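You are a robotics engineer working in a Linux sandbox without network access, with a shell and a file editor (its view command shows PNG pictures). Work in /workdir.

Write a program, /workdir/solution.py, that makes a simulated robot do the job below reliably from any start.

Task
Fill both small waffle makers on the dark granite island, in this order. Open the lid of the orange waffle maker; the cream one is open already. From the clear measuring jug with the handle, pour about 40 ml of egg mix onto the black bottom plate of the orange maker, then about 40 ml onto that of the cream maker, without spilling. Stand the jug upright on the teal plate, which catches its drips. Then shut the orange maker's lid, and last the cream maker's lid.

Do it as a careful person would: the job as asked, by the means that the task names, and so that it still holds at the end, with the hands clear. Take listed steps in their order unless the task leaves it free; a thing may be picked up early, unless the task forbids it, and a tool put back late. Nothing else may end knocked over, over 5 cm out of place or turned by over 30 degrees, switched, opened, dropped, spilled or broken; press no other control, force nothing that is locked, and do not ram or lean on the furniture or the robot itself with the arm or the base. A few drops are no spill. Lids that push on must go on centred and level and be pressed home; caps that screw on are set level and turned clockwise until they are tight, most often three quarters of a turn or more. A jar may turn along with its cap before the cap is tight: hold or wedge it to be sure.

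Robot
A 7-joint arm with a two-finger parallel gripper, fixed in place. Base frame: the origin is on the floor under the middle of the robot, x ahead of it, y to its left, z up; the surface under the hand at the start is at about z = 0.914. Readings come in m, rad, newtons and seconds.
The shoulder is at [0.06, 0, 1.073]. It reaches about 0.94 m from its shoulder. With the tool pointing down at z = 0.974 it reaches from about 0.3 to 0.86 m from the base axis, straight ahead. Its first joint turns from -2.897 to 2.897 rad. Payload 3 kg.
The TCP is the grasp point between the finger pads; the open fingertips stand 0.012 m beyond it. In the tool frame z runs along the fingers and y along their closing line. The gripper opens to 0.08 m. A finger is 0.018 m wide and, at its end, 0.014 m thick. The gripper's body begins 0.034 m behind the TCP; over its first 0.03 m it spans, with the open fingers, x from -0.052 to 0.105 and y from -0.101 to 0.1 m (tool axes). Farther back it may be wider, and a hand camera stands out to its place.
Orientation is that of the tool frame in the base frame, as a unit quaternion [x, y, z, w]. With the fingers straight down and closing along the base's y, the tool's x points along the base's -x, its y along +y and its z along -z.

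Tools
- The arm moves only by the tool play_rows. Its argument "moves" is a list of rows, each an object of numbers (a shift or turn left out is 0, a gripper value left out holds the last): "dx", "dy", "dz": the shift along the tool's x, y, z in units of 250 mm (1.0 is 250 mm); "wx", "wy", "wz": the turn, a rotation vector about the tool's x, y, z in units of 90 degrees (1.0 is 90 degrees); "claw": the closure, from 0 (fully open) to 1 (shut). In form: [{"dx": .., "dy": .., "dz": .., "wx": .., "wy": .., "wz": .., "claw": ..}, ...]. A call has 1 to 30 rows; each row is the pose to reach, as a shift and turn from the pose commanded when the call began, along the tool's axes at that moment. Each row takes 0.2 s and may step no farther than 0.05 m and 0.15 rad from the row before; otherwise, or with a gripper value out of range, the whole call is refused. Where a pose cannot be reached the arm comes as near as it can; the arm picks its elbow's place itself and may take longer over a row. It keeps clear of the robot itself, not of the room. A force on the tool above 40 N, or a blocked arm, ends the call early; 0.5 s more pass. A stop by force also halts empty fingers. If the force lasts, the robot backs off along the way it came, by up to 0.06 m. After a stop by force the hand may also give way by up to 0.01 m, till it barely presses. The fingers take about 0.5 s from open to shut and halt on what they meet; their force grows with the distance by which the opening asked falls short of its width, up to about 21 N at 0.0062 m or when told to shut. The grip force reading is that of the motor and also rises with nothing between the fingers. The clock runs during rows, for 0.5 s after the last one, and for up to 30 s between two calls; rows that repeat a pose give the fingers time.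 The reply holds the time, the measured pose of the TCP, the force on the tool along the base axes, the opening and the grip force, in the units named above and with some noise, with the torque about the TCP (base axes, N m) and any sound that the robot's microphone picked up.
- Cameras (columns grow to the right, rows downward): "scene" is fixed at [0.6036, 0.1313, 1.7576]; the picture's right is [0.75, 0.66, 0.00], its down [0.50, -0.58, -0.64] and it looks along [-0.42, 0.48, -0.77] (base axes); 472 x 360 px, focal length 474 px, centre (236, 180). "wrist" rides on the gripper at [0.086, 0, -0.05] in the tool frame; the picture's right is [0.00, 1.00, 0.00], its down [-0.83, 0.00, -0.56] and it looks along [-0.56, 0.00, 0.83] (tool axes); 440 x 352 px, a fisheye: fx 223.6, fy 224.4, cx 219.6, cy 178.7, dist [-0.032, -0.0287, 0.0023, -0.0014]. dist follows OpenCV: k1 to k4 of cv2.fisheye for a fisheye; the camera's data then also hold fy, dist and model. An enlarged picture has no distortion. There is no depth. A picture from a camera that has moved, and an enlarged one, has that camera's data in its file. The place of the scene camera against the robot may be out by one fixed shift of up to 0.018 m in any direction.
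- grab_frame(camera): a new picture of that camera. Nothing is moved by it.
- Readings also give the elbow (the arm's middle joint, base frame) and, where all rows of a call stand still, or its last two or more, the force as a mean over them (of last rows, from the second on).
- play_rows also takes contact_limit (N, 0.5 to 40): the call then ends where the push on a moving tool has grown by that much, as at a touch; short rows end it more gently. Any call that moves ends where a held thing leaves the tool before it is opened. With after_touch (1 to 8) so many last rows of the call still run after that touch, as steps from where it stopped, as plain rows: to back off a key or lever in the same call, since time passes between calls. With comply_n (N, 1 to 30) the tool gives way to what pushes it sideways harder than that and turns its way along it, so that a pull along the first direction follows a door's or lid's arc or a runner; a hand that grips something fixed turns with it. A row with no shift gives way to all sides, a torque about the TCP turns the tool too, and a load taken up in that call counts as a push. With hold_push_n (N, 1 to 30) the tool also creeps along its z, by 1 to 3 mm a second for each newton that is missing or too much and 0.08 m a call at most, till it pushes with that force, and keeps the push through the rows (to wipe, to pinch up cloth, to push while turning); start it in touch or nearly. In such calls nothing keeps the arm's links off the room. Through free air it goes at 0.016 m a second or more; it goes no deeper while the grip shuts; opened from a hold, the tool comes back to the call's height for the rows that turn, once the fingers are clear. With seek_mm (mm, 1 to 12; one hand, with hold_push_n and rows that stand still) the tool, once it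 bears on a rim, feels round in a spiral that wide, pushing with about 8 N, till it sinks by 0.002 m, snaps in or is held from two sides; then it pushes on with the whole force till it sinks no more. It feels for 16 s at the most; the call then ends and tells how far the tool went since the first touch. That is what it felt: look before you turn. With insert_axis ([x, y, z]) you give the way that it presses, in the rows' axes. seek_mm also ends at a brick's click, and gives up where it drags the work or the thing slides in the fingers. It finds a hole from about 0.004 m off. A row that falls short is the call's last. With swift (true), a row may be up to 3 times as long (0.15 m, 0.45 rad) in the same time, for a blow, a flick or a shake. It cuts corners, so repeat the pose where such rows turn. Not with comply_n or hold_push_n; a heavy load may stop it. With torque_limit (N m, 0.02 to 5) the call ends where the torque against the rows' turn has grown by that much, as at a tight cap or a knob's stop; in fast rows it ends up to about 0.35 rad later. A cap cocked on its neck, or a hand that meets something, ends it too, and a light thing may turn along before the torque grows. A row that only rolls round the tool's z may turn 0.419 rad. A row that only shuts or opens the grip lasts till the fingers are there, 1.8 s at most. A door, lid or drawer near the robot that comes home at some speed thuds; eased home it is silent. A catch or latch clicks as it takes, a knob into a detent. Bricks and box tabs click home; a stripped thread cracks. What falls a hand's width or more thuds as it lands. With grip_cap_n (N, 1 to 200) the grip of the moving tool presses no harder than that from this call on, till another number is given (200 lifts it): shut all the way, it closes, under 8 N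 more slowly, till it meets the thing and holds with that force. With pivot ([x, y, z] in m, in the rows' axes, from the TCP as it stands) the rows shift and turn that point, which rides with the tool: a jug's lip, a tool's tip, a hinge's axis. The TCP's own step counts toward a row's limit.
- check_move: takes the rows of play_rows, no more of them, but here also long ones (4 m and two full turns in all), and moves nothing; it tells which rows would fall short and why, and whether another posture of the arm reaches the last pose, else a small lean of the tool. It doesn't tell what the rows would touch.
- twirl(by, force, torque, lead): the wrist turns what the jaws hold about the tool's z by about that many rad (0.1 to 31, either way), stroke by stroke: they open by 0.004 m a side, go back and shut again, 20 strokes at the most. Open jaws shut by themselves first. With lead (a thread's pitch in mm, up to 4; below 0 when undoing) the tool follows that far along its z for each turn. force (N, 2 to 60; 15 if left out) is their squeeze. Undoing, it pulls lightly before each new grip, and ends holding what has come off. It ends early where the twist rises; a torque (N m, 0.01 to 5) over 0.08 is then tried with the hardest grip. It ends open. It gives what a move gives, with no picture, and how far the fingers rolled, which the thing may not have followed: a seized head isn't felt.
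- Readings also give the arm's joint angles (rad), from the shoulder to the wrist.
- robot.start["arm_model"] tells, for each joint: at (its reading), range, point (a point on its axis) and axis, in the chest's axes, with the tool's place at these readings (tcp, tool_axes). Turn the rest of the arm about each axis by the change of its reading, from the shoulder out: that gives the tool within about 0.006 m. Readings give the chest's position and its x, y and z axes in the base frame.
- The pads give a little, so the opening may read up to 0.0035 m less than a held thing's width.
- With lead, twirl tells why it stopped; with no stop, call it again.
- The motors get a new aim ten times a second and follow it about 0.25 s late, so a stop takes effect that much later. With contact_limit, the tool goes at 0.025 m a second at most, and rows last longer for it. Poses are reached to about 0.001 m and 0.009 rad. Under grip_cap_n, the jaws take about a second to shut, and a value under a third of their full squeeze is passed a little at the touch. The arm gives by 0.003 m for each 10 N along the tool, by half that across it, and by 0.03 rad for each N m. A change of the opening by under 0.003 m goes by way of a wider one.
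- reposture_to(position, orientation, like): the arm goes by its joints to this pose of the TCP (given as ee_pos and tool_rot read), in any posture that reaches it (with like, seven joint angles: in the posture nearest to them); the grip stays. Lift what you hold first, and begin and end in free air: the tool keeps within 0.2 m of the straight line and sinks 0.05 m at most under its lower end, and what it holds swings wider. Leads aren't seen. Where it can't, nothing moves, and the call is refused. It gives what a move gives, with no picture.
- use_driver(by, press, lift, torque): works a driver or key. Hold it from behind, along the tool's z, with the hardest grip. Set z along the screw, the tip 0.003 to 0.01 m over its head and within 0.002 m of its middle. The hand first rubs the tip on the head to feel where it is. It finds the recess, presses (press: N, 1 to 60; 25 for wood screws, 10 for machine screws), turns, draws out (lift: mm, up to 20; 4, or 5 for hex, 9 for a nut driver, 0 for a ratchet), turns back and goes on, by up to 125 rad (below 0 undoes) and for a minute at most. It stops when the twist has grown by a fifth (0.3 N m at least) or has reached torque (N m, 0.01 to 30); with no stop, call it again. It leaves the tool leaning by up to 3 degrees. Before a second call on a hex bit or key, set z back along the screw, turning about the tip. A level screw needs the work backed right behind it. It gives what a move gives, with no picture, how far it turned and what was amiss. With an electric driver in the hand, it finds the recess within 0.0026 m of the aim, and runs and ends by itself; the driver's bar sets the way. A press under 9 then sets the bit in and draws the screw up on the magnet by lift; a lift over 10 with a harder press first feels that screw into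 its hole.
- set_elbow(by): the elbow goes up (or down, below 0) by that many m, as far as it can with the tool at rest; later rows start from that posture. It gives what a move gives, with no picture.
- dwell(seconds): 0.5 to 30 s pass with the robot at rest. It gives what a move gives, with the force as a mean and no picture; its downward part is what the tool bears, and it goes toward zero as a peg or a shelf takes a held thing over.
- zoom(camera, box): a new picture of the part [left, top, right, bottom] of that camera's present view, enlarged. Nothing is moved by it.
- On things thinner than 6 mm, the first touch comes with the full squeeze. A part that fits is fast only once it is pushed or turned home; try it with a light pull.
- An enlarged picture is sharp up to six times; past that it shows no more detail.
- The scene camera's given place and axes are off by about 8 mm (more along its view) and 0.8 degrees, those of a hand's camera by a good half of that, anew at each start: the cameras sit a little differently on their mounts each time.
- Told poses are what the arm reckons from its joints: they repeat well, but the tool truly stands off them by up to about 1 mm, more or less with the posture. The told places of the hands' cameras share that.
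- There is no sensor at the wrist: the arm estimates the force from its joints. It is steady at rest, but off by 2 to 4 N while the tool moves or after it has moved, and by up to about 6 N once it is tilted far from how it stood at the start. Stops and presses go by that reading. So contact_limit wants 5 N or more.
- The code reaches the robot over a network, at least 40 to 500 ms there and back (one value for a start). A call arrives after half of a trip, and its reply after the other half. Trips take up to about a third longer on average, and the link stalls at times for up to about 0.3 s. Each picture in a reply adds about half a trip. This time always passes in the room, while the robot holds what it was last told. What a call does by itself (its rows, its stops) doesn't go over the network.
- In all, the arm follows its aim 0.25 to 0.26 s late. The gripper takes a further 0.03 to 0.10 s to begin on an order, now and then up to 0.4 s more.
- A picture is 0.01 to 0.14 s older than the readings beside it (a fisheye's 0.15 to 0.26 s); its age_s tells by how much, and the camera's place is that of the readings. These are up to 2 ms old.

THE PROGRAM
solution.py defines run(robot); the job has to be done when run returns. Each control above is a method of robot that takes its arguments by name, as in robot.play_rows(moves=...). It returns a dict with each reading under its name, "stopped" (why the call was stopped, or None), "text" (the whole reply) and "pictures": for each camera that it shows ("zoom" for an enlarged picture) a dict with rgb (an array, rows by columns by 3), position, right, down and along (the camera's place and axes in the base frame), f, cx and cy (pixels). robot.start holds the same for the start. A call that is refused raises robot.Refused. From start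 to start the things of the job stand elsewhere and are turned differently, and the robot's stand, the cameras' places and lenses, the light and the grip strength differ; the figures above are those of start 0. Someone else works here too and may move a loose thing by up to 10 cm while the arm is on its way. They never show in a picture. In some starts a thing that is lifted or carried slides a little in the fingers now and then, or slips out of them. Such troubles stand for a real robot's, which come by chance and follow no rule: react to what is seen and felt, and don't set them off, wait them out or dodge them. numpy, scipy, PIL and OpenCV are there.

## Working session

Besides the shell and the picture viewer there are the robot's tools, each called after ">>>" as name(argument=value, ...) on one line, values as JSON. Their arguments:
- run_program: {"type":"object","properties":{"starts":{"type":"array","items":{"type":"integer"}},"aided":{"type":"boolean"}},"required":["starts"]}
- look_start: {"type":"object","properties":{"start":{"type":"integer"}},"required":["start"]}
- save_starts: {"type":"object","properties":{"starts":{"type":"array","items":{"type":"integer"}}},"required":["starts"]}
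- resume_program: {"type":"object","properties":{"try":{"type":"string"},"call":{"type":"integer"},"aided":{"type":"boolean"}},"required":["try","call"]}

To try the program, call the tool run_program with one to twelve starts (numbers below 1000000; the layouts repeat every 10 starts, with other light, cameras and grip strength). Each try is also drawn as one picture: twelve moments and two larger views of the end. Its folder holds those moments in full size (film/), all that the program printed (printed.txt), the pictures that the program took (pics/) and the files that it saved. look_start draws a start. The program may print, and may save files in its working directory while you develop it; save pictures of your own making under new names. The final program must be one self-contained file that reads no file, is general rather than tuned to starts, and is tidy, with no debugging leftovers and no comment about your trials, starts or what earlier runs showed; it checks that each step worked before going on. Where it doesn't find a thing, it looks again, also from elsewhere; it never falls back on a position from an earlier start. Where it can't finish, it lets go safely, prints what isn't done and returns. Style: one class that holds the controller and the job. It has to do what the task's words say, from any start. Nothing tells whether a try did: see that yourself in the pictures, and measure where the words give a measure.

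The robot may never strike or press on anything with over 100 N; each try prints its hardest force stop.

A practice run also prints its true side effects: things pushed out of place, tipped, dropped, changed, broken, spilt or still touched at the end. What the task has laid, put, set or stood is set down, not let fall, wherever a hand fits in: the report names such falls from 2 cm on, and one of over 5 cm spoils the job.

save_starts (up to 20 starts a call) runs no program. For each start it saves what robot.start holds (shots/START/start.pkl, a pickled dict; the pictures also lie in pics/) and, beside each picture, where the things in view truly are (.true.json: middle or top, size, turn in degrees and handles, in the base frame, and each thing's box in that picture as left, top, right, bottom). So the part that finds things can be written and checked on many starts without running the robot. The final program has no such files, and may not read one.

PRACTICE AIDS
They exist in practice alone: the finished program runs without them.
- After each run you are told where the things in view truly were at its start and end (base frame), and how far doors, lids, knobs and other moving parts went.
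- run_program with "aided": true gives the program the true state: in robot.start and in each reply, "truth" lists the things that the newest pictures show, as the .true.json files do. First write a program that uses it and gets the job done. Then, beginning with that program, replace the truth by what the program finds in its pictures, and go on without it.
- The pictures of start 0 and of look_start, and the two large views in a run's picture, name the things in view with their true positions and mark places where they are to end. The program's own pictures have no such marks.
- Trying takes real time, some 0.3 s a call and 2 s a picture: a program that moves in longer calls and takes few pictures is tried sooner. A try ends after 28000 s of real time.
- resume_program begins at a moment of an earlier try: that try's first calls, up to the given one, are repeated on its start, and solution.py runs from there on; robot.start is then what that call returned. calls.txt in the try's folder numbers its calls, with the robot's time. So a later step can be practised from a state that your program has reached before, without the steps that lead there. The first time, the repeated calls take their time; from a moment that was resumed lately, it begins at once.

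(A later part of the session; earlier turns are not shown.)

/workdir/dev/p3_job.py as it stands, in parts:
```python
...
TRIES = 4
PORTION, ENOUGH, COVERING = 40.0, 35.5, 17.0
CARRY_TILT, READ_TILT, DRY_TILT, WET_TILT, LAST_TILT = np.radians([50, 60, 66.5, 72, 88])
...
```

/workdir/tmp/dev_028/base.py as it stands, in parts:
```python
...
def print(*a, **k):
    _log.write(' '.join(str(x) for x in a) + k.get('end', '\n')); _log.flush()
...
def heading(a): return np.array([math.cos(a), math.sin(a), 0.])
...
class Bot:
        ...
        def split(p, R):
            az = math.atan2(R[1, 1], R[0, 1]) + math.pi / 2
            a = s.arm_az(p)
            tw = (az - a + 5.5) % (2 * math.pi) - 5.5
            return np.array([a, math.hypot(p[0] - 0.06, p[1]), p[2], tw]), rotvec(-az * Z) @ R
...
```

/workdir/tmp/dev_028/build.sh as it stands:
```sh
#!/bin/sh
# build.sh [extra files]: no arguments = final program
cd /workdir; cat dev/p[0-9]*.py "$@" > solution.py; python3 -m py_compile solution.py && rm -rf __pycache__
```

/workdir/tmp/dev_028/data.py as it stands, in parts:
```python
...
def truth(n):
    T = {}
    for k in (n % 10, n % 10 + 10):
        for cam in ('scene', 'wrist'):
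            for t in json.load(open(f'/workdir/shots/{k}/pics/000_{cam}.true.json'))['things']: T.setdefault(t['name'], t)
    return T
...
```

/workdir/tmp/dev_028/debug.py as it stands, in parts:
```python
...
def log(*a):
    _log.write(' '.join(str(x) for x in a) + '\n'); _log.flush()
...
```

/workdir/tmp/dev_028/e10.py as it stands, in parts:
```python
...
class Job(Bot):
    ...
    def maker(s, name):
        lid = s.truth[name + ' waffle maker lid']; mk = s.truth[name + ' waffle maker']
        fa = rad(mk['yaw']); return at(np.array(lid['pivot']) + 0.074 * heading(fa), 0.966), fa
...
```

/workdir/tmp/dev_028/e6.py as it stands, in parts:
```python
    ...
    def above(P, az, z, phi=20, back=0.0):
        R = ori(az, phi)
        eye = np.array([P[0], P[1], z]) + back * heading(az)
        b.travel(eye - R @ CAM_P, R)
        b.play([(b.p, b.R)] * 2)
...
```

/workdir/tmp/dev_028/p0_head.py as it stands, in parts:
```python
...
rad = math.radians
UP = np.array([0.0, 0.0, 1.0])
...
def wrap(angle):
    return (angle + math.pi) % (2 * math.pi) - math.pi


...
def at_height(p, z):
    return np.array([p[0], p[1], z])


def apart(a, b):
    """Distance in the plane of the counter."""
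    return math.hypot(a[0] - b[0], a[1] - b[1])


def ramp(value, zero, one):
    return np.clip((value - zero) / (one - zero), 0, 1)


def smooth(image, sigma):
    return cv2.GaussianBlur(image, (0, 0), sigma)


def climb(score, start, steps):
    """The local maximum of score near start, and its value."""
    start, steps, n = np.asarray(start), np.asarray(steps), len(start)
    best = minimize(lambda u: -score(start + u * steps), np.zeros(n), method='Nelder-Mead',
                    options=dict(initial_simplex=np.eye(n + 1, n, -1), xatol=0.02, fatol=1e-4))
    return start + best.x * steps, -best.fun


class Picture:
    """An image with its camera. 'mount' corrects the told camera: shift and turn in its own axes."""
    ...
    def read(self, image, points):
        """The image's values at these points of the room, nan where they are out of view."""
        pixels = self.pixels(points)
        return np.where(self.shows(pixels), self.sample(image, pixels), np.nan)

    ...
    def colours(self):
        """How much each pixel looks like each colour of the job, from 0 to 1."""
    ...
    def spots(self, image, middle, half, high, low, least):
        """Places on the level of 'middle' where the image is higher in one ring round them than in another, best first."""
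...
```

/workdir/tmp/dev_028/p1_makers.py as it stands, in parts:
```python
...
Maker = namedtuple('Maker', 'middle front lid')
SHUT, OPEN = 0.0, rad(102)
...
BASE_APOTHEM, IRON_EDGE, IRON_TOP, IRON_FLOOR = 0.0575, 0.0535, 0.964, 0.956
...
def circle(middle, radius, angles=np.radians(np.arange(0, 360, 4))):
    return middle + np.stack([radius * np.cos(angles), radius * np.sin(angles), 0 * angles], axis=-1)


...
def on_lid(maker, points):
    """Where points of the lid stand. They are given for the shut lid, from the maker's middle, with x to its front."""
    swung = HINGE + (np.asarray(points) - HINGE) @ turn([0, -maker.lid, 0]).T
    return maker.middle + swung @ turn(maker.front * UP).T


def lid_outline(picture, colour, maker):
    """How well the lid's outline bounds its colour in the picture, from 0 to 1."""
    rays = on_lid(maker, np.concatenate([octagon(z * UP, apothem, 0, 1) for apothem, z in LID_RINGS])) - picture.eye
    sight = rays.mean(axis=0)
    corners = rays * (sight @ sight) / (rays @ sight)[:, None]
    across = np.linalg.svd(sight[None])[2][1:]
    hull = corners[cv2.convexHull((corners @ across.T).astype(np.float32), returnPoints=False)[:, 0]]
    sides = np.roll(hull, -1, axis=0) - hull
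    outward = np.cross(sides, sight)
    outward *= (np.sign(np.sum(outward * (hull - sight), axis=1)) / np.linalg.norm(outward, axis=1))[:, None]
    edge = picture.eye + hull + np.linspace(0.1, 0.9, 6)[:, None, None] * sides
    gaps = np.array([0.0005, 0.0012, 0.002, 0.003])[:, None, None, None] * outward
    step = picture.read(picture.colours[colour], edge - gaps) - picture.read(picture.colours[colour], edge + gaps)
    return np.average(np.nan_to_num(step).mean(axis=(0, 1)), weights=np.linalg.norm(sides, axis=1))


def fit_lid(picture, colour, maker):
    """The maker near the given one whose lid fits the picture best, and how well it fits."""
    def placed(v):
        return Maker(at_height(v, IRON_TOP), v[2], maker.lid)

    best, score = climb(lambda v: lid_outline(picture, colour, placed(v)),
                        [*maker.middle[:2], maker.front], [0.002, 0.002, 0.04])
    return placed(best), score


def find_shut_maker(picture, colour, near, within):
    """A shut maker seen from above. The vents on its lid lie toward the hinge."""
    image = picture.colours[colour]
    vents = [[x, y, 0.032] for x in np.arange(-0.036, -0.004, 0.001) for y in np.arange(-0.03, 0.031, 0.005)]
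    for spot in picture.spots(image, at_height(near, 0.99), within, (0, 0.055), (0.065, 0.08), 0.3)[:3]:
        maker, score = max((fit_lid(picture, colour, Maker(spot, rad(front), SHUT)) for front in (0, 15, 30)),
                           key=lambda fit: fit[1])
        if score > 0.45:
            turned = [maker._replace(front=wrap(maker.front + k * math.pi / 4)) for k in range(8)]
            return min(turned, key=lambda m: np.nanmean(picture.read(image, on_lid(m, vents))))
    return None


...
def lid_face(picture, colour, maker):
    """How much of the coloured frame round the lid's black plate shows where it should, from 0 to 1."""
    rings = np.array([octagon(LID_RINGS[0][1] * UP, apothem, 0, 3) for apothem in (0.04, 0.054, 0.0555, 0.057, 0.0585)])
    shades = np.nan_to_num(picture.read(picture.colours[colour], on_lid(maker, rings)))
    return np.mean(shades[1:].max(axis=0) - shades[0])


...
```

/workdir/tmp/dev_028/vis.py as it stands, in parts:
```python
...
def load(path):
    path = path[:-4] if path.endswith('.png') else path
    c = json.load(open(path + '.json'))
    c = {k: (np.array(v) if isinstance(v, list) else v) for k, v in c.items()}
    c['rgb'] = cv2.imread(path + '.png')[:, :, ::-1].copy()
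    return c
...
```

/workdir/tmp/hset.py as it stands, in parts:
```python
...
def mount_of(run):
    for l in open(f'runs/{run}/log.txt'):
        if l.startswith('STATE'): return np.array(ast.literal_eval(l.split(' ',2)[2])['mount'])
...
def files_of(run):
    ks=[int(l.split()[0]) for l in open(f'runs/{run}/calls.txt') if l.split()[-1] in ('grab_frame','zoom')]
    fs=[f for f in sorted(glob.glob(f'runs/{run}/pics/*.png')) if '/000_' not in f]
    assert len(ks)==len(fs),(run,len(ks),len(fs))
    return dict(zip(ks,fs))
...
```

View /workdir/tmp/a.png

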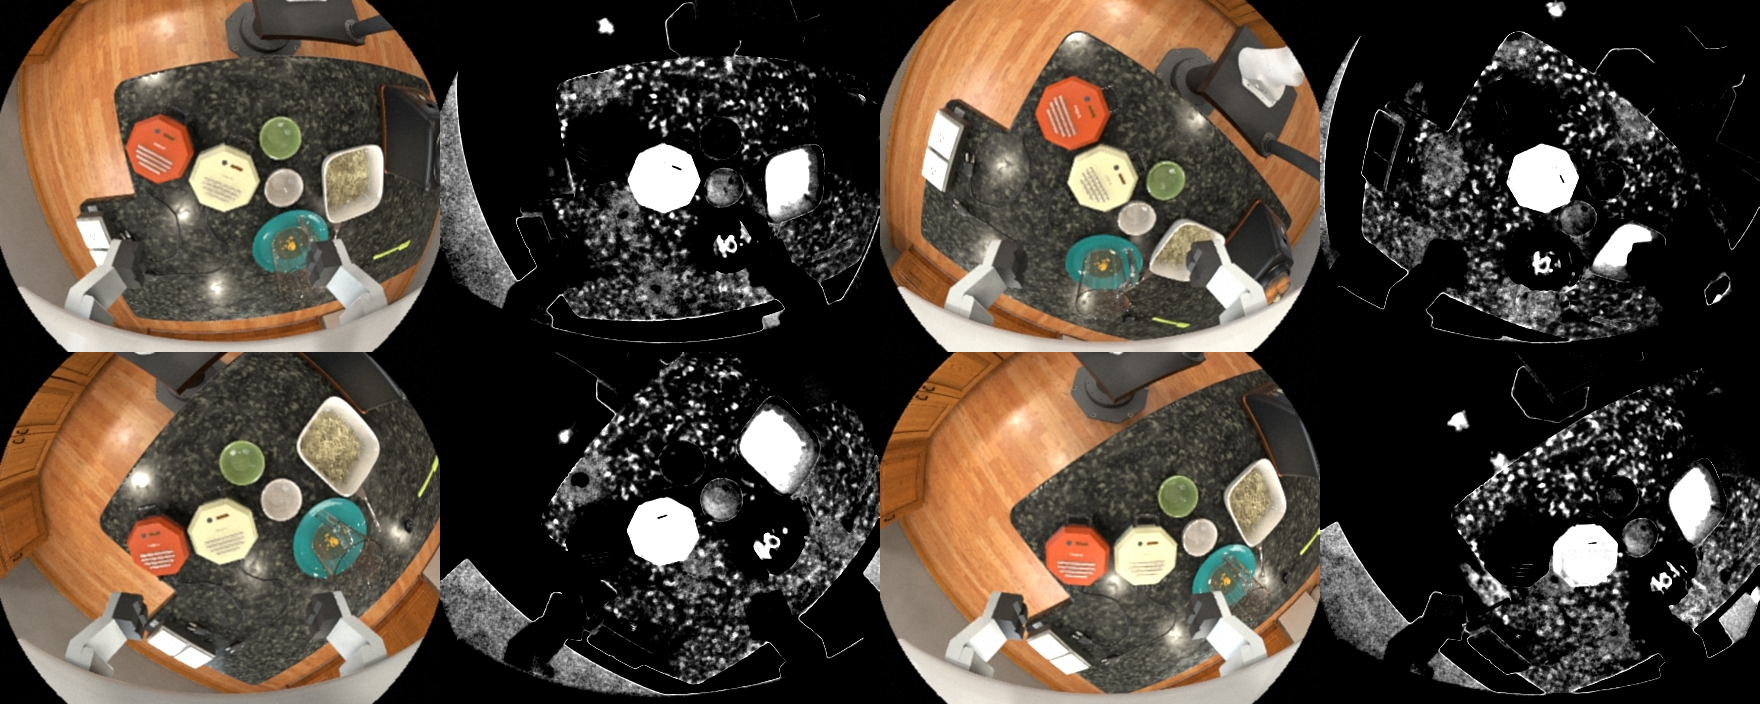

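```bash
cd /workdir && cat > tmp/mk.py <<'E'
import sys; sys.path.insert(0,'tmp')
from hset import *
N=pickle.load(open('tmp/mounts27.pkl','rb'))
def maker_set(runs):
    out=[]
    for run in runs:
        M=N[int(run[-2:])] if run.startswith('027') else mount_of(run); F=files_of(run); L=open(f'runs/{run}/log.txt').read().split('\n'); k=0
        for l in L:
            m=re.match(r'\[(\d+)',l)
            if m: k=int(m.group(1))
            m=re.match(r'\[(\d+) \d+s\] (locate|approach) Maker\(([-\d.]+),([-\d.]+),([-\d.]+),lid (\d+)\) ?(\w*)',l)
            if m:
                kk=max(x for x in F if x<=k and 'wrist' in F[x]); mk=Maker(np.array([float(m[3]),float(m[4]),IRON_TOP]),rad(float(m[5])),rad(float(m[6])))
                col=m[7] or min(('orange','cream'),key=lambda c:apart(truth(int(run[-2:]))[c+' waffle maker']['centre'],mk.middle))
                out.append((m[2],run,F[kk],M,col,mk))
            m=re.match(r'   fit_lid (\w+) \(Maker\(([-\d.]+),([-\d.]+),([-\d.]+),lid (\d+)\)',l)
            if m and 'swing_lid' in prev:
                kk=min(x for x in F if x>k); out.append(('close',run,F[kk],M,m[1],Maker(np.array([float(m[2]),float(m[3]),IRON_TOP]),rad(float(m[4])),rad(float(m[5])))))
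            prev=l
    return out
RUNS=[f'027_start{n}' for n in range(10,20)]+[f'028_start{n}' for n in (10,11,16,17,18,19,22,23,24,25)]
def newcream(P,a,b,w):
    r, g, bb = smooth(P.rgb, 0.6).transpose(2, 0, 1)
    return P.colours['cream']*ramp(g/(ndimage.maximum_filter(g,w)+1),a,b)
if __name__=='__main__':
    S=maker_set(RUNS); S.append(('locate','028_start18',files_of('028_start18')[241],mount_of('028_start18'),'cream',Maker(np.array([0.3146,0.5343,0.964]),rad(-120),SHUT)))
    np.set_printoptions(precision=2,suppress=True,linewidth=200); R={}
    for kind,run,f,M,col,mk in S:
        row=[]
        for par in (None,(0.4,0.7,7),(0.5,0.85,7)):
            P=Picture(load(f),M)
            if par:
                if col!='cream': break
                P.colours['cream']=newcream(P,*par)
            if kind=='close' or mk.lid==0:
                s,sc=fit_lid(P,col,mk); row+=[sc]
                if kind=='close':
                    T=truth(int(run[-2:]))[col+' waffle maker']; row+=[1e3*apart(s.middle,np.array(T['centre'])+0.0115*heading(rad(T['yaw'])))]
            else: row+=[lid_face(P,col,mk)]
        R.setdefault((kind,col,round(math.degrees(mk.lid))),[]).append(row)
    for k,v in sorted(R.items()):
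        v=np.array(v); print(k,len(v),'min',v.min(0),'med',np.median(v,0),'max',v.max(0))
E
time python3 tmp/mk.py
```

```text
('approach', 'cream', 102) 18 min [0.42 0.42 0.4 ] med [0.62 0.62 0.6 ] max [0.93 0.93 0.88]
('approach', 'orange', 102) 18 min [0.46] med [0.61] max [0.88]
('close', 'cream', 102) 16 min [0.44 2.22 0.6  0.75 0.64 0.81] med [0.6  3.63 0.74 2.18 0.75 1.78] max [0.74 5.6  0.8  4.33 0.78 4.23]
('close', 'orange', 0) 20 min [0.61 0.48] med [0.68 1.12] max [0.73 2.76]
('close', 'orange', 102) 16 min [0.71 0.47] med [0.79 1.7 ] max [0.82 4.37]
('locate', 'cream', 0) 16 min [0.42 0.7  0.56] med [0.51 0.73 0.6 ] max [0.62 0.75 0.66]
('locate', 'cream', 102) 36 min [0.99 0.97 0.86] med [1.   0.99 0.93] max [1.   1.   0.97]
('locate', 'orange', 0) 36 min [0.47] med [0.53] max [0.64]
('locate', 'orange', 102) 36 min [0.94] med [1.] max [1.]
real	0m10.497s
user	0m9.754s
sys	0m0.802s
```

```bash
cd /workdir && cat > tmp/mk2.py <<'E'
import sys; sys.path.insert(0,'tmp')
from mk import *
S=maker_set(RUNS); S.append(('locate','028_start18',files_of('028_start18')[241],mount_of('028_start18'),'cream',Maker(np.array([0.3146,0.5343,0.964]),rad(-120),SHUT)))
np.set_printoptions(precision=2,suppress=True,linewidth=200); R={}; false={}
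def mod(P,col,par):
    if par:
        r=smooth(P.rgb,0.6)[...,0]; P.colours[col]=P.colours[col]*ramp(r/(ndimage.maximum_filter(r,par[2])+1),*par[:2])
for kind,run,f,M,col,mk in S:
    row=[]
    for par in (None,(0.3,0.6,7),(0.4,0.7,7)):
        P=Picture(load(f),M); mod(P,col,par)
        if kind=='close' or mk.lid==0:
            s,sc=fit_lid(P,col,mk); row+=[sc]
            T=truth(int(run[-2:]))[col+' waffle maker']; row+=[1e3*apart(s.middle,np.array(T['centre'])+0.0115*heading(rad(T['yaw'])))]
        else: row+=[lid_face(P,col,mk)]
    if kind=='locate':
        for spot in P.spots(P.colours[col], at_height(mk.middle, 0.99), 0.35, (0, 0.055), (0.065, 0.08), 0.3)[:3]:
            if mk.lid or apart(spot,mk.middle)>0.03: false.setdefault(col,[]).append(max(fit_lid(P,col,Maker(spot,rad(fr),SHUT))[1] for fr in (0,15,30)))
    R.setdefault((kind,col,round(math.degrees(mk.lid))),[]).append(row)
for k,v in sorted(R.items()):
    v=np.array(v); print(k,len(v),'min',v.min(0),'med',np.median(v,0),'max',v.max(0))
for k,v in false.items(): print(k,len(v),np.sort(v)[::-1][:10])
E
time python3 tmp/mk2.py
```

```text
('approach', 'cream', 102) 18 min [0.42 0.42 0.42] med [0.62 0.62 0.62] max [0.93 0.93 0.93]
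('approach', 'orange', 102) 18 min [0.46 0.35 0.29] med [0.61 0.59 0.54] max [0.88 0.81 0.75]
('close', 'cream', 102) 16 min [0.44 2.22 0.56 1.32 0.6  0.75] med [0.6  3.63 0.68 2.63 0.74 2.22] max [0.74 5.6  0.79 5.04 0.8  4.34]
('close', 'orange', 0) 20 min [0.61 0.48 0.63 0.4  0.65 0.36] med [0.68 1.12 0.71 1.1  0.72 1.09] max [0.73 2.76 0.78 2.8  0.78 3.11]
('close', 'orange', 102) 16 min [0.71 0.47 0.66 0.37 0.64 0.2 ] med [0.79 1.7  0.77 1.88 0.74 1.91] max [0.82 4.37 0.79 4.75 0.79 4.29]
('locate', 'cream', 0) 16 min [0.42 0.15 0.63 0.21 0.7  0.19] med [0.51 1.93 0.68 1.42 0.72 1.33] max [0.62 3.53 0.73 2.77 0.75 2.73]
('locate', 'cream', 102) 36 min [0.99 0.99 0.98] med [1. 1. 1.] max [1. 1. 1.]
('locate', 'orange', 0) 36 min [0.47 0.56 0.59 0.35 0.66 0.21] med [0.53 1.63 0.68 1.49 0.71 1.54] max [0.64 5.4  0.74 3.83 0.74 3.81]
('locate', 'orange', 102) 36 min [0.94 0.9  0.82] med [1.   0.94 0.88] max [1.   0.98 0.94]
cream 125 [0.25 0.24 0.23 0.23 0.23 0.23 0.23 0.22 0.22 0.22]
real	0m29.221s
user	0m28.604s
sys	0m0.792s
```

```bash
cd /workdir && python3 - <<'E'
p='dev/p1_makers.py'; s=open(p).read()
s=s.replace('''def lid_outline(picture, colour, maker):
    """How well the lid's outline bounds its colour in the picture, from 0 to 1."""''','''def lid_mask(picture, colour):
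    """The lid's colour, without the fringe that blur spreads onto darker things beside it."""
    red = smooth(picture.rgb[..., 0], 0.6)
    return picture.colours[colour] * ramp(red / (ndimage.maximum_filter(red, 7) + 1), 0.4, 0.7)


def lid_outline(picture, mask, maker):
    """How well the lid's outline bounds the mask, from 0 to 1."""''')
s=s.replace("step = picture.read(picture.colours[colour], edge - gaps) - picture.read(picture.colours[colour], edge + gaps)","step = picture.read(mask, edge - gaps) - picture.read(mask, edge + gaps)")
s=s.replace('''    best, score = climb(lambda v: lid_outline(picture, colour, placed(v)),
''','''    mask = lid_mask(picture, colour)
    best, score = climb(lambda v: lid_outline(picture, mask, placed(v)),
''')
s=s.replace('''    """A shut maker seen from above. The vents on its lid lie toward the hinge."""
    image = picture.colours[colour]
    vents = [''','''    """A shut maker seen from above. The lines of print on its lid lie toward the hinge."""
    lines = np.hypot(*np.gradient(picture.shade))
    label = [''')
s=s.replace("for spot in picture.spots(image, at_height(near, 0.99), within,","for spot in picture.spots(picture.colours[colour], at_height(near, 0.99), within,")
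s=s.replace("return min(turned, key=lambda m: np.nanmean(picture.read(image, on_lid(m, vents))))","return max(turned, key=lambda m: np.nanmean(picture.read(lines, on_lid(m, label))))")
open(p,'w').write(s)
p='dev/p3_job.py'; s=open(p).read()
s=s.replace("40.0, 35.5, 17.0","40.0, 35.0, 15.5")
open(p,'w').write(s)
E
cat > tmp/mk3.py <<'E'
import sys; sys.path.insert(0,'tmp')
from mk import *
S=maker_set(RUNS); S.append(('locate','028_start18',files_of('028_start18')[241],mount_of('028_start18'),'cream',Maker(np.array([0.3146,0.5343,0.964]),rad(-120),SHUT)))
np.set_printoptions(precision=2,suppress=True,linewidth=200); R={}
for kind,run,f,M,col,mk in S:
    if kind!='locate' or mk.lid: continue
    P=Picture(load(f),M); m=find_shut_maker(P,col,mk.middle+[0.05,0.03,0],0.35); T=truth(int(run[-2:]))[col+' waffle maker']
    label = [[x, y, 0.032] for x in np.arange(-0.036, -0.004, 0.001) for y in np.arange(-0.03, 0.031, 0.005)]
    row=[math.degrees(wrap(m.front-rad(T['yaw'])))]
    for im in (np.hypot(*np.gradient(P.shade)),1-P.colours[col],1-lid_mask(P,col),np.abs(P.shade-np.nanmedian(P.read(P.shade,circle(at_height(m.middle,0.996),0.045))))):
        v=[np.nanmean(P.read(im,on_lid(m._replace(front=m.front+round(wrap(rad(T['yaw'])-m.front)/(math.pi/4))*math.pi/4+k*math.pi/4),label))) for k in range(8)]
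        row.append(v[0]/(max(v[1:])+1e-6))
    R.setdefault(col,[]).append(row)
for k,v in sorted(R.items()):
    v=np.array(v); print(k,len(v),'min',v.min(0),'med',np.median(v,0),'max',v.max(0))
E
python3 tmp/mk3.py
```

```text
cream 16 min [-135.78    0.69    0.      0.      1.16] med [134.97   0.83   0.     0.     1.22] max [136.26   1.02   0.     0.     1.28]
orange 36 min [-4.72  1.12  1.31  1.31  1.27] med [-0.14  1.25  1.38  1.38  1.34] max [4.3  1.32 1.45 1.45 1.4 ]
```

```bash
cd /workdir && python3 - <<'E'
p='dev/p1_makers.py'; s=open(p).read()
s=s.replace("    lines = np.hypot(*np.gradient(picture.shade))\n","")
s=s.replace("""            turned = [maker._replace(front=wrap(maker.front + k * math.pi / 4)) for k in range(8)]
            return max(turned, key=lambda m: np.nanmean(picture.read(lines, on_lid(m, label))))""","""            plain = np.nanmedian(picture.read(picture.shade, on_lid(maker, circle(0.032 * UP, 0.045))))
            turned = [maker._replace(front=wrap(maker.front + k * math.pi / 4)) for k in range(8)]
            return max(turned, key=lambda m: np.nanmean(np.abs(picture.read(picture.shade, on_lid(m, label)) - plain)))""")
open(p,'w').write(s)
E
python3 tmp/mk3.py; dev/build.sh dev/debug.py && rm -rf tmp/dev_029 && cp -r dev tmp/dev_029
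```

```text
cream 16 min [-1.57  0.69  0.    0.    1.16] med [0.08 0.83 0.   0.   1.22] max [1.86 1.02 0.   0.   1.28]
orange 36 min [-4.72  1.12  1.31  1.31  1.27] med [-0.14  1.25  1.38  1.38  1.34] max [4.3  1.32 1.45 1.45 1.4 ]
```

>>> run_program(starts=[30,31,32,33,34,35,36,37,38,39,40,41])

```text
start 30: the program ran to its end; ended at 288 s after 232 calls; force stops 0; side effects: none; picture: runs/029_start30/film.png
truly, at the start (base frame, m): orange waffle maker lid middle [0.474, 0.513, 0.981], turned to -0.0 degrees (shut 0.0, open 102.0); measuring jug middle [0.09, 0.441, 0.986], turned 162.0 degrees; orange waffle maker middle [0.481, 0.522, 0.942], turned -126.0 degrees; cream waffle maker middle [0.37, 0.595, 0.943], turned -120.0 degrees; side plate middle [0.22, 0.795, 0.924], turned -180.0 degrees; cream waffle maker lid middle [0.417, 0.676, 1.035], turned to 102.0 degrees (shut 0.0, open 102.0)
truly, at the end (base frame, m): orange waffle maker lid middle [0.474, 0.511, 0.981], turned to -0.0 degrees (shut 0.0, open 102.0); measuring jug middle [0.218, 0.777, 0.993], turned -102.0 degrees; orange waffle maker middle [0.481, 0.52, 0.942], turned -127.0 degrees; cream waffle maker middle [0.371, 0.595, 0.942], turned -120.0 degrees; side plate middle [0.22, 0.795, 0.924], turned -180.0 degrees; cream waffle maker lid middle [0.365, 0.584, 0.981], turned to -0.0 degrees (shut 0.0, open 102.0); green pinch bowl middle [0.25, 0.525, 0.935], turned -180.0 degrees; white pinch bowl middle [0.247, 0.628, 0.935], turned 180.0 degrees
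truly, parts that move: orange waffle maker lid turns from 0 (shut) to 102 (open) degrees: -0 at the start, -0 to 102 on the way, -0 at the end; cream waffle maker lid turns from 0 (shut) to 102 (open) degrees: 102 at the start, -0 to 102 on the way, -0 at the end; pulse key slides from 0 (shut) to 2 (open) mm: -0 at the start, -0 to -0 on the way, -0 at the end; blend key slides from 0 (shut) to 2 (open) mm: -0 at the start, -0 to -0 on the way, -0 at the end; power key slides from 0 (shut) to 2 (open) mm: -0 at the start, -0 to -0 on the way, -0 at the end
The orange maker holds about 38 ml.
The cream maker holds about 36 ml.
Both makers are filled and shut, and the jug stands on the teal plate.

start 31: the program ran to its end; ended at 290 s after 235 calls; force stops 0; side effects: none; picture: runs/029_start31/film.png
truly, at the start (base frame, m): orange waffle maker lid middle [0.698, 0.027, 0.981], turned to -0.0 degrees (shut 0.0, open 102.0); measuring jug middle [0.393, 0.244, 0.986], turned 135.0 degrees; orange waffle maker middle [0.71, 0.029, 0.942], turned -171.0 degrees; cream waffle maker middle [0.683, 0.159, 0.943], turned -165.0 degrees; side plate middle [0.769, 0.436, 0.924], turned 50.0 degrees; cream waffle maker lid middle [0.773, 0.183, 1.035], turned to 102.0 degrees (shut 0.0, open 102.0); blender cup middle [0.297, 0.47, 1.195], turned 139.0 degrees; blender lid middle [0.297, 0.47, 1.107], turned 139.0 degrees; pulse key middle [0.25, 0.361, 1.016], slid to -0.0 (shut 0.0, open 0.002); blend key middle [0.223, 0.385, 1.016], slid to -0.0 (shut 0.0, open 0.002); blender base middle [0.28, 0.456, 1.02], turned 139.0 degrees; power key middle [0.196, 0.409, 1.016], slid to -0.0 (shut 0.0, open 0.002); square white bowl middle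 [0.506, 0.392, 0.945], turned 143.0 degrees
truly, at the end (base frame, m): orange waffle maker lid middle [0.698, 0.028, 0.981], turned to -0.0 degrees (shut 0.0, open 102.0); measuring jug middle [0.752, 0.425, 0.993], turned -149.0 degrees; orange waffle maker middle [0.71, 0.03, 0.942], turned -173.0 degrees; cream waffle maker middle [0.682, 0.159, 0.942], turned -164.0 degrees; side plate middle [0.769, 0.436, 0.924], turned 50.0 degrees; cream waffle maker lid middle [0.67, 0.156, 0.981], turned to -0.0 degrees (shut 0.0, open 102.0); green pinch bowl middle [0.548, 0.195, 0.935], turned 135.0 degrees; white pinch bowl middle [0.619, 0.269, 0.935], turned 135.0 degrees
truly, parts that move: orange waffle maker lid turns from 0 (shut) to 102 (open) degrees: -0 at the start, -0 to 102 on the way, -0 at the end; cream waffle maker lid turns from 0 (shut) to 102 (open) degrees: 102 at the start, -0 to 102 on the way, -0 at the end; pulse key slides from 0 (shut) to 2 (open) mm: -0 at the start, -0 to -0 on the way, -0 at the end; blend key slides from 0 (shut) to 2 (open) mm: -0 at the start, -0 to -0 on the way, -0 at the end; power key slides from 0 (shut) to 2 (open) mm: -0 at the start, -0 to -0 on the way, -0 at the end
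The jug has slid in the fingers.
The orange maker holds about 39 ml.
The cream maker holds about 40 ml.
Both makers are filled and shut, and the jug stands on the teal plate.

start 32: the program ran to its end; ended at 312 s after 235 calls; force stops 0; side effects: none; picture: runs/029_start32/film.png
truly, at the start (base frame, m): orange waffle maker lid middle [0.424, 0.463, 0.981], turned to -0.0 degrees (shut 0.0, open 102.0); measuring jug middle [0.055, 0.4, 0.986], turned 180.0 degrees; orange waffle maker middle [0.431, 0.472, 0.942], turned -126.0 degrees; cream waffle maker middle [0.32, 0.545, 0.943], turned -120.0 degrees; side plate middle [0.195, 0.84, 0.924], turned 96.0 degrees; cream waffle maker lid middle [0.367, 0.626, 1.035], turned to 102.0 degrees (shut 0.0, open 102.0)
truly, at the end (base frame, m): orange waffle maker lid middle [0.423, 0.465, 0.981], turned to -0.0 degrees (shut 0.0, open 102.0); measuring jug middle [0.194, 0.821, 0.993], turned -100.0 degrees; orange waffle maker middle [0.431, 0.474, 0.942], turned -129.0 degrees; cream waffle maker middle [0.318, 0.544, 0.942], turned -119.0 degrees; side plate middle [0.195, 0.84, 0.924], turned 96.0 degrees; cream waffle maker lid middle [0.312, 0.534, 0.981], turned to -0.0 degrees (shut 0.0, open 102.0); green pinch bowl middle [0.2, 0.475, 0.935], turned -180.0 degrees; white pinch bowl middle [0.197, 0.578, 0.935], turned 180.0 degrees
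truly, parts that move: orange waffle maker lid turns from 0 (shut) to 102 (open) degrees: -0 at the start, -0 to 102 on the way, -0 at the end; cream waffle maker lid turns from 0 (shut) to 102 (open) degrees: 102 at the start, -0 to 102 on the way, -0 at the end; pulse key slides from 0 (shut) to 2 (open) mm: -0 at the start, -0 to -0 on the way, -0 at the end; blend key slides from 0 (shut) to 2 (open) mm: -0 at the start, -0 to -0 on the way, -0 at the end; power key slides from 0 (shut) to 2 (open) mm: -0 at the start, -0 to -0 on the way, -0 at the end
The orange maker holds about 38 ml.
The cream maker holds about 37 ml.
Both makers are filled and shut, and the jug stands on the teal plate.

start 33: the program ran to its end; ended at 292 s after 235 calls; force stops 0; side effects: none; picture: runs/029_start33/film.png
truly, at the start (base frame, m): orange waffle maker lid middle [0.424, 0.513, 0.981], turned to -0.0 degrees (shut 0.0, open 102.0); measuring jug middle [0.055, 0.45, 0.986], turned 180.0 degrees; orange waffle maker middle [0.431, 0.522, 0.942], turned -126.0 degrees; cream waffle maker middle [0.32, 0.595, 0.943], turned -120.0 degrees; side plate middle [0.215, 0.858, 0.924], turned -178.0 degrees; cream waffle maker lid middle [0.367, 0.676, 1.035], turned to 102.0 degrees (shut 0.0, open 102.0)
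truly, at the end (base frame, m): orange waffle maker lid middle [0.423, 0.514, 0.981], turned to -0.0 degrees (shut 0.0, open 102.0); measuring jug middle [0.212, 0.84, 0.993], turned -100.0 degrees; orange waffle maker middle [0.431, 0.523, 0.942], turned -130.0 degrees; cream waffle maker middle [0.32, 0.594, 0.942], turned -120.0 degrees; side plate middle [0.215, 0.858, 0.924], turned -178.0 degrees; cream waffle maker lid middle [0.314, 0.584, 0.981], turned to -0.0 degrees (shut 0.0, open 102.0); green pinch bowl middle [0.2, 0.525, 0.935], turned -180.0 degrees; white pinch bowl middle [0.197, 0.628, 0.935], turned 180.0 degrees
truly, parts that move: orange waffle maker lid turns from 0 (shut) to 102 (open) degrees: -0 at the start, -0 to 102 on the way, -0 at the end; cream waffle maker lid turns from 0 (shut) to 102 (open) degrees: 102 at the start, -0 to 102 on the way, -0 at the end; pulse key slides from 0 (shut) to 2 (open) mm: -0 at the start, -0 to -0 on the way, -0 at the end; blend key slides from 0 (shut) to 2 (open) mm: -0 at the start, -0 to -0 on the way, -0 at the end; power key slides from 0 (shut) to 2 (open) mm: -0 at the start, -0 to -0 on the way, -0 at the end
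The orange maker holds about 43 ml.
The cream maker holds about 38 ml.
Both makers are filled and shut, and the jug stands on the teal plate.

start 34: the program ran to its end; ended at 318 s after 244 calls; force stops 0; side effects: none; picture: runs/029_start34/film.png
truly, at the start (base frame, m): orange waffle maker lid middle [0.474, 0.413, 0.981], turned to -0.0 degrees (shut 0.0, open 102.0); measuring jug middle [0.08, 0.334, 0.986], turned 179.0 degrees; orange waffle maker middle [0.481, 0.422, 0.942], turned -126.0 degrees; cream waffle maker middle [0.37, 0.495, 0.943], turned -120.0 degrees; side plate middle [0.22, 0.695, 0.924], turned -180.0 degrees; cream waffle maker lid middle [0.417, 0.576, 1.035], turned to 102.0 degrees (shut 0.0, open 102.0); green pinch bowl middle [0.25, 0.425, 0.935], turned -180.0 degrees
truly, at the end (base frame, m): orange waffle maker lid middle [0.474, 0.413, 0.981], turned to -0.0 degrees (shut 0.0, open 102.0); measuring jug middle [0.216, 0.678, 0.993], turned -103.0 degrees; orange waffle maker middle [0.481, 0.422, 0.942], turned -127.0 degrees; cream waffle maker middle [0.368, 0.494, 0.942], turned -118.0 degrees; side plate middle [0.22, 0.695, 0.924], turned -180.0 degrees; cream waffle maker lid middle [0.363, 0.484, 0.981], turned to -0.0 degrees (shut 0.0, open 102.0); green pinch bowl middle [0.25, 0.425, 0.935], turned -180.0 degrees; white pinch bowl middle [0.247, 0.528, 0.935], turned 180.0 degrees; square white bowl middle [0.08, 0.535, 0.945], turned -172.0 degrees
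truly, parts that move: orange waffle maker lid turns from 0 (shut) to 102 (open) degrees: -0 at the start, -0 to 102 on the way, -0 at the end; cream waffle maker lid turns from 0 (shut) to 102 (open) degrees: 102 at the start, -0 to 102 on the way, -0 at the end; pulse key slides from 0 (shut) to 2 (open) mm: -0 at the start, -0 to -0 on the way, -0 at the end; blend key slides from 0 (shut) to 2 (open) mm: -0 at the start, -0 to -0 on the way, -0 at the end; power key slides from 0 (shut) to 2 (open) mm: -0 at the start, -0 to -0 on the way, -0 at the end
The orange maker holds about 40 ml.
The cream maker holds about 39 ml.
Both makers are filled and shut, and the jug stands on the teal plate.

start 35: the program ran to its end; ended at 305 s after 239 calls; force stops 0; side effects: none; picture: runs/029_start35/film.png
truly, at the start (base frame, m): orange waffle maker lid middle [0.474, 0.413, 0.981], turned to -0.0 degrees (shut 0.0, open 102.0); measuring jug middle [0.09, 0.327, 0.986], turned 165.0 degrees; orange waffle maker middle [0.481, 0.422, 0.942], turned -126.0 degrees; cream waffle maker middle [0.37, 0.495, 0.943], turned -120.0 degrees; side plate middle [0.22, 0.695, 0.924], turned -180.0 degrees; cream waffle maker lid middle [0.417, 0.576, 1.035], turned to 102.0 degrees (shut 0.0, open 102.0); green pinch bowl middle [0.25, 0.425, 0.935], turned -180.0 degrees; white pinch bowl middle [0.247, 0.528, 0.935], turned 180.0 degrees
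truly, at the end (base frame, m): orange waffle maker lid middle [0.473, 0.414, 0.981], turned to -0.0 degrees (shut 0.0, open 102.0); measuring jug middle [0.217, 0.676, 0.993], turned -104.0 degrees; orange waffle maker middle [0.48, 0.423, 0.942], turned -128.0 degrees; cream waffle maker middle [0.371, 0.493, 0.942], turned -121.0 degrees; side plate middle [0.22, 0.695, 0.924], turned -180.0 degrees; cream waffle maker lid middle [0.365, 0.483, 0.981], turned to -0.0 degrees (shut 0.0, open 102.0); green pinch bowl middle [0.25, 0.425, 0.935], turned -180.0 degrees; white pinch bowl middle [0.247, 0.528, 0.935], turned 180.0 degrees
truly, parts that move: orange waffle maker lid turns from 0 (shut) to 102 (open) degrees: -0 at the start, -0 to 102 on the way, -0 at the end; cream waffle maker lid turns from 0 (shut) to 102 (open) degrees: 102 at the start, -0 to 102 on the way, -0 at the end; pulse key slides from 0 (shut) to 2 (open) mm: -0 at the start, -0 to -0 on the way, -0 at the end; blend key slides from 0 (shut) to 2 (open) mm: -0 at the start, -0 to -0 on the way, -0 at the end; power key slides from 0 (shut) to 2 (open) mm: -0 at the start, -0 to -0 on the way, -0 at the end
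The orange maker holds about 44 ml.
The cream maker holds about 41 ml.
Both makers are filled and shut, and the jug stands on the teal plate.

start 36: the program ran to its end; ended at 296 s after 239 calls; force stops 0; side effects: none; picture: runs/029_start36/film.png
truly, at the start (base frame, m): orange waffle maker lid middle [0.424, 0.513, 0.981], turned to -0.0 degrees (shut 0.0, open 102.0); measuring jug middle [0.03, 0.434, 0.986], turned -98.0 degrees; orange waffle maker middle [0.431, 0.522, 0.942], turned -126.0 degrees; cream waffle maker middle [0.32, 0.595, 0.943], turned -120.0 degrees; side plate middle [0.17, 0.795, 0.924], turned -180.0 degrees; cream waffle maker lid middle [0.367, 0.676, 1.035], turned to 102.0 degrees (shut 0.0, open 102.0); green pinch bowl middle [0.2, 0.525, 0.935], turned -180.0 degrees
truly, at the end (base frame, m): orange waffle maker lid middle [0.424, 0.512, 0.981], turned to -0.0 degrees (shut 0.0, open 102.0); measuring jug middle [0.167, 0.775, 0.993], turned -98.0 degrees; orange waffle maker middle [0.431, 0.521, 0.942], turned -127.0 degrees; cream waffle maker middle [0.317, 0.595, 0.942], turned -119.0 degrees; side plate middle [0.17, 0.795, 0.924], turned -180.0 degrees; cream waffle maker lid middle [0.312, 0.584, 0.981], turned to -0.0 degrees (shut 0.0, open 102.0); green pinch bowl middle [0.2, 0.525, 0.935], turned -180.0 degrees; white pinch bowl middle [0.197, 0.628, 0.935], turned 180.0 degrees
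truly, parts that move: orange waffle maker lid turns from 0 (shut) to 102 (open) degrees: -0 at the start, -0 to 102 on the way, -0 at the end; cream waffle maker lid turns from 0 (shut) to 102 (open) degrees: 102 at the start, -0 to 102 on the way, -0 at the end; pulse key slides from 0 (shut) to 2 (open) mm: -0 at the start, -0 to -0 on the way, -0 at the end; blend key slides from 0 (shut) to 2 (open) mm: -0 at the start, -0 to -0 on the way, -0 at the end; power key slides from 0 (shut) to 2 (open) mm: -0 at the start, -0 to -0 on the way, -0 at the end
The orange maker holds about 39 ml.
The cream maker holds about 38 ml.
Both makers are filled and shut, and the jug stands on the teal plate.

start 37: the program ran to its end; ended at 323 s after 236 calls; force stops 0; side effects: none; picture: runs/029_start37/film.png
truly, at the start (base frame, m): orange waffle maker lid middle [0.627, 0.027, 0.981], turned to -0.0 degrees (shut 0.0, open 102.0); measuring jug middle [0.322, 0.244, 0.986], turned 135.0 degrees; orange waffle maker middle [0.639, 0.029, 0.942], turned -171.0 degrees; cream waffle maker middle [0.612, 0.159, 0.943], turned -165.0 degrees; side plate middle [0.724, 0.46, 0.924], turned 132.0 degrees; cream waffle maker lid middle [0.702, 0.183, 1.035], turned to 102.0 degrees (shut 0.0, open 102.0); green pinch bowl middle [0.477, 0.195, 0.935], turned 135.0 degrees
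truly, at the end (base frame, m): orange waffle maker lid middle [0.627, 0.027, 0.981], turned to -0.0 degrees (shut 0.0, open 102.0); measuring jug middle [0.709, 0.448, 0.993], turned -146.0 degrees; orange waffle maker middle [0.639, 0.029, 0.942], turned -170.0 degrees; cream waffle maker middle [0.61, 0.16, 0.942], turned -164.0 degrees; side plate middle [0.724, 0.46, 0.924], turned 132.0 degrees; cream waffle maker lid middle [0.599, 0.157, 0.981], turned to -0.0 degrees (shut 0.0, open 102.0); green pinch bowl middle [0.477, 0.195, 0.935], turned 135.0 degrees; white pinch bowl middle [0.548, 0.269, 0.935], turned 135.0 degrees
truly, parts that move: orange waffle maker lid turns from 0 (shut) to 102 (open) degrees: -0 at the start, -0 to 102 on the way, -0 at the end; cream waffle maker lid turns from 0 (shut) to 102 (open) degrees: 102 at the start, -0 to 102 on the way, -0 at the end; pulse key slides from 0 (shut) to 2 (open) mm: -0 at the start, -0 to -0 on the way, -0 at the end; blend key slides from 0 (shut) to 2 (open) mm: -0 at the start, -0 to -0 on the way, -0 at the end
The orange maker holds about 37 ml.
The cream maker holds about 38 ml.
Both makers are filled and shut, and the jug stands on the teal plate.

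start 38: the program ran to its end; ended at 305 s after 243 calls; force stops 0; side effects: none; picture: runs/029_start38/film.png
truly, at the start (base frame, m): orange waffle maker lid middle [0.424, 0.463, 0.981], turned to -0.0 degrees (shut 0.0, open 102.0); measuring jug middle [0.055, 0.38, 0.986], turned -5.0 degrees; orange waffle maker middle [0.431, 0.472, 0.942], turned -126.0 degrees; cream waffle maker middle [0.32, 0.545, 0.943], turned -120.0 degrees; side plate middle [0.17, 0.745, 0.924], turned -180.0 degrees; cream waffle maker lid middle [0.367, 0.626, 1.035], turned to 102.0 degrees (shut 0.0, open 102.0); blender cup middle [-0.172, 0.492, 1.195], turned -176.0 degrees; blender lid middle [-0.172, 0.492, 1.107], turned -176.0 degrees; pulse key middle [-0.129, 0.382, 1.016], slid to -0.0 (shut 0.0, open 0.002); blend key middle [-0.165, 0.38, 1.016], slid to -0.0 (shut 0.0, open 0.002); power key middle [-0.201, 0.377, 1.016], slid to -0.0 (shut 0.0, open 0.002); blender base middle [-0.175, 0.471, 1.02], turned -176.0 degrees; square white bowl middle [0.03, 0.585, 0.945], turned -172.0 degrees; green pinch bowl middle [0.2, 0.475, 0.935], turned -180.0 degrees; white pinch bowl middle [0.197, 0.578, 0.935], turned 180.0 degrees
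truly, at the end (base frame, m): orange waffle maker lid middle [0.424, 0.463, 0.981], turned to -0.0 degrees (shut 0.0, open 102.0); measuring jug middle [0.167, 0.731, 0.993], turned -98.0 degrees; orange waffle maker middle [0.431, 0.473, 0.942], turned -127.0 degrees; cream waffle maker middle [0.32, 0.544, 0.942], turned -120.0 degrees; side plate middle [0.17, 0.745, 0.924], turned -180.0 degrees; cream waffle maker lid middle [0.314, 0.534, 0.981], turned to -0.0 degrees (shut 0.0, open 102.0); green pinch bowl middle [0.2, 0.475, 0.935], turned -180.0 degrees; white pinch bowl middle [0.197, 0.578, 0.935], turned 180.0 degrees
truly, parts that move: orange waffle maker lid turns from 0 (shut) to 102 (open) degrees: -0 at the start, -0 to 102 on the way, -0 at the end; cream waffle maker lid turns from 0 (shut) to 102 (open) degrees: 102 at the start, -0 to 102 on the way, -0 at the end; pulse key slides from 0 (shut) to 2 (open) mm: -0 at the start, -0 to -0 on the way, -0 at the end; blend key slides from 0 (shut) to 2 (open) mm: -0 at the start, -0 to -0 on the way, -0 at the end; power key slides from 0 (shut) to 2 (open) mm: -0 at the start, -0 to -0 on the way, -0 at the end
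The orange maker holds about 41 ml.
The cream maker holds about 39 ml.
Both makers are filled and shut, and the jug stands on the teal plate.

start 39: the program ran to its end; ended at 325 s after 240 calls; force stops 0; side effects: none; picture: runs/029_start39/film.png
truly, at the start (base frame, m): orange waffle maker lid middle [0.474, 0.413, 0.981], turned to -0.0 degrees (shut 0.0, open 102.0); measuring jug middle [0.097, 0.361, 0.986], turned 0.0 degrees; orange waffle maker middle [0.481, 0.422, 0.942], turned -126.0 degrees; cream waffle maker middle [0.37, 0.495, 0.943], turned -120.0 degrees; side plate middle [0.22, 0.695, 0.924], turned -180.0 degrees; cream waffle maker lid middle [0.417, 0.576, 1.035], turned to 102.0 degrees (shut 0.0, open 102.0)
truly, at the end (base frame, m): orange waffle maker lid middle [0.472, 0.413, 0.981], turned to -0.0 degrees (shut 0.0, open 102.0); measuring jug middle [0.214, 0.672, 0.993], turned -103.0 degrees; orange waffle maker middle [0.479, 0.423, 0.942], turned -123.0 degrees; cream waffle maker middle [0.371, 0.495, 0.942], turned -120.0 degrees; side plate middle [0.22, 0.695, 0.924], turned 180.0 degrees; cream waffle maker lid middle [0.365, 0.484, 0.981], turned to -0.0 degrees (shut 0.0, open 102.0); green pinch bowl middle [0.25, 0.425, 0.935], turned -180.0 degrees; white pinch bowl middle [0.247, 0.528, 0.935], turned 180.0 degrees
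truly, parts that move: orange waffle maker lid turns from 0 (shut) to 102 (open) degrees: -0 at the start, -0 to 102 on the way, -0 at the end; cream waffle maker lid turns from 0 (shut) to 102 (open) degrees: 102 at the start, -0 to 102 on the way, -0 at the end; pulse key slides from 0 (shut) to 2 (open) mm: -0 at the start, -0 to -0 on the way, -0 at the end; blend key slides from 0 (shut) to 2 (open) mm: -0 at the start, -0 to -0 on the way, -0 at the end; power key slides from 0 (shut) to 2 (open) mm: -0 at the start, -0 to -0 on the way, -0 at the end
The orange maker holds about 42 ml.
The cream maker holds about 40 ml.
Both makers are filled and shut, and the jug stands on the teal plate.

start 40: the program ran to its end; ended at 297 s after 241 calls; force stops 0; side effects: none; picture: runs/029_start40/film.png
truly, at the start (base frame, m): orange waffle maker lid middle [0.474, 0.513, 0.981], turned to -0.0 degrees (shut 0.0, open 102.0); measuring jug middle [0.09, 0.441, 0.986], turned 162.0 degrees; orange waffle maker middle [0.481, 0.522, 0.942], turned -126.0 degrees; cream waffle maker middle [0.37, 0.595, 0.943], turned -120.0 degrees; side plate middle [0.22, 0.795, 0.924], turned -180.0 degrees; cream waffle maker lid middle [0.417, 0.676, 1.035], turned to 102.0 degrees (shut 0.0, open 102.0); green pinch bowl middle [0.25, 0.525, 0.935], turned -180.0 degrees
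truly, at the end (base frame, m): orange waffle maker lid middle [0.476, 0.513, 0.981], turned to -0.0 degrees (shut 0.0, open 102.0); measuring jug middle [0.218, 0.775, 0.993], turned -102.0 degrees; orange waffle maker middle [0.483, 0.522, 0.942], turned -125.0 degrees; cream waffle maker middle [0.371, 0.594, 0.942], turned -120.0 degrees; side plate middle [0.22, 0.795, 0.924], turned -180.0 degrees; cream waffle maker lid middle [0.365, 0.584, 0.981], turned to -0.0 degrees (shut 0.0, open 102.0); green pinch bowl middle [0.25, 0.525, 0.935], turned -180.0 degrees; white pinch bowl middle [0.247, 0.628, 0.935], turned 180.0 degrees
truly, parts that move: orange waffle maker lid turns from 0 (shut) to 102 (open) degrees: -0 at the start, -0 to 102 on the way, -0 at the end; cream waffle maker lid turns from 0 (shut) to 102 (open) degrees: 102 at the start, -0 to 102 on the way, -0 at the end; pulse key slides from 0 (shut) to 2 (open) mm: -0 at the start, -0 to -0 on the way, -0 at the end; blend key slides from 0 (shut) to 2 (open) mm: -0 at the start, -0 to -0 on the way, -0 at the end; power key slides from 0 (shut) to 2 (open) mm: -0 at the start, -0 to -0 on the way, -0 at the end
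The orange maker holds about 43 ml.
The cream maker holds about 39 ml.
Both makers are filled and shut, and the jug stands on the teal plate.

start 41: the program ran to its end; ended at 284 s after 232 calls; force stops 0; side effects: none; picture: runs/029_start41/film.png
truly, at the start (base frame, m): orange waffle maker lid middle [0.698, 0.027, 0.981], turned to -0.0 degrees (shut 0.0, open 102.0); measuring jug middle [0.393, 0.244, 0.986], turned 135.0 degrees; orange waffle maker middle [0.71, 0.029, 0.942], turned -171.0 degrees; cream waffle maker middle [0.683, 0.159, 0.943], turned -165.0 degrees; side plate middle [0.769, 0.436, 0.924], turned 50.0 degrees; cream waffle maker lid middle [0.773, 0.183, 1.035], turned to 102.0 degrees (shut 0.0, open 102.0); blender cup middle [0.297, 0.47, 1.195], turned 139.0 degrees; green pinch bowl middle [0.548, 0.195, 0.935], turned 135.0 degrees; blender lid middle [0.297, 0.47, 1.107], turned 139.0 degrees; pulse key middle [0.25, 0.361, 1.016], slid to -0.0 (shut 0.0, open 0.002); white pinch bowl middle [0.619, 0.269, 0.935], turned 135.0 degrees; square white bowl middle [0.506, 0.392, 0.945], turned 143.0 degrees; blend key middle [0.223, 0.385, 1.016], slid to -0.0 (shut 0.0, open 0.002)
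truly, at the end (base frame, m): orange waffle maker lid middle [0.696, 0.027, 0.981], turned to -0.0 degrees (shut 0.0, open 102.0); measuring jug middle [0.757, 0.426, 0.993], turned -148.0 degrees; orange waffle maker middle [0.708, 0.029, 0.942], turned -174.0 degrees; cream waffle maker middle [0.681, 0.156, 0.942], turned -167.0 degrees; side plate middle [0.769, 0.436, 0.924], turned 50.0 degrees; cream waffle maker lid middle [0.67, 0.153, 0.981], turned to -0.0 degrees (shut 0.0, open 102.0); green pinch bowl middle [0.548, 0.195, 0.935], turned 135.0 degrees; white pinch bowl middle [0.619, 0.269, 0.935], turned 135.0 degrees
truly, parts that move: orange waffle maker lid turns from 0 (shut) to 102 (open) degrees: -0 at the start, -0 to 102 on the way, -0 at the end; cream waffle maker lid turns from 0 (shut) to 102 (open) degrees: 102 at the start, -0 to 102 on the way, -0 at the end; pulse key slides from 0 (shut) to 2 (open) mm: -0 at the start, -0 to -0 on the way, -0 at the end; blend key slides from 0 (shut) to 2 (open) mm: -0 at the start, -0 to -0 on the way, -0 at the end
The orange maker holds about 39 ml.
The cream maker holds about 42 ml.
Both makers are filled and shut, and the jug stands on the teal plate.
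```

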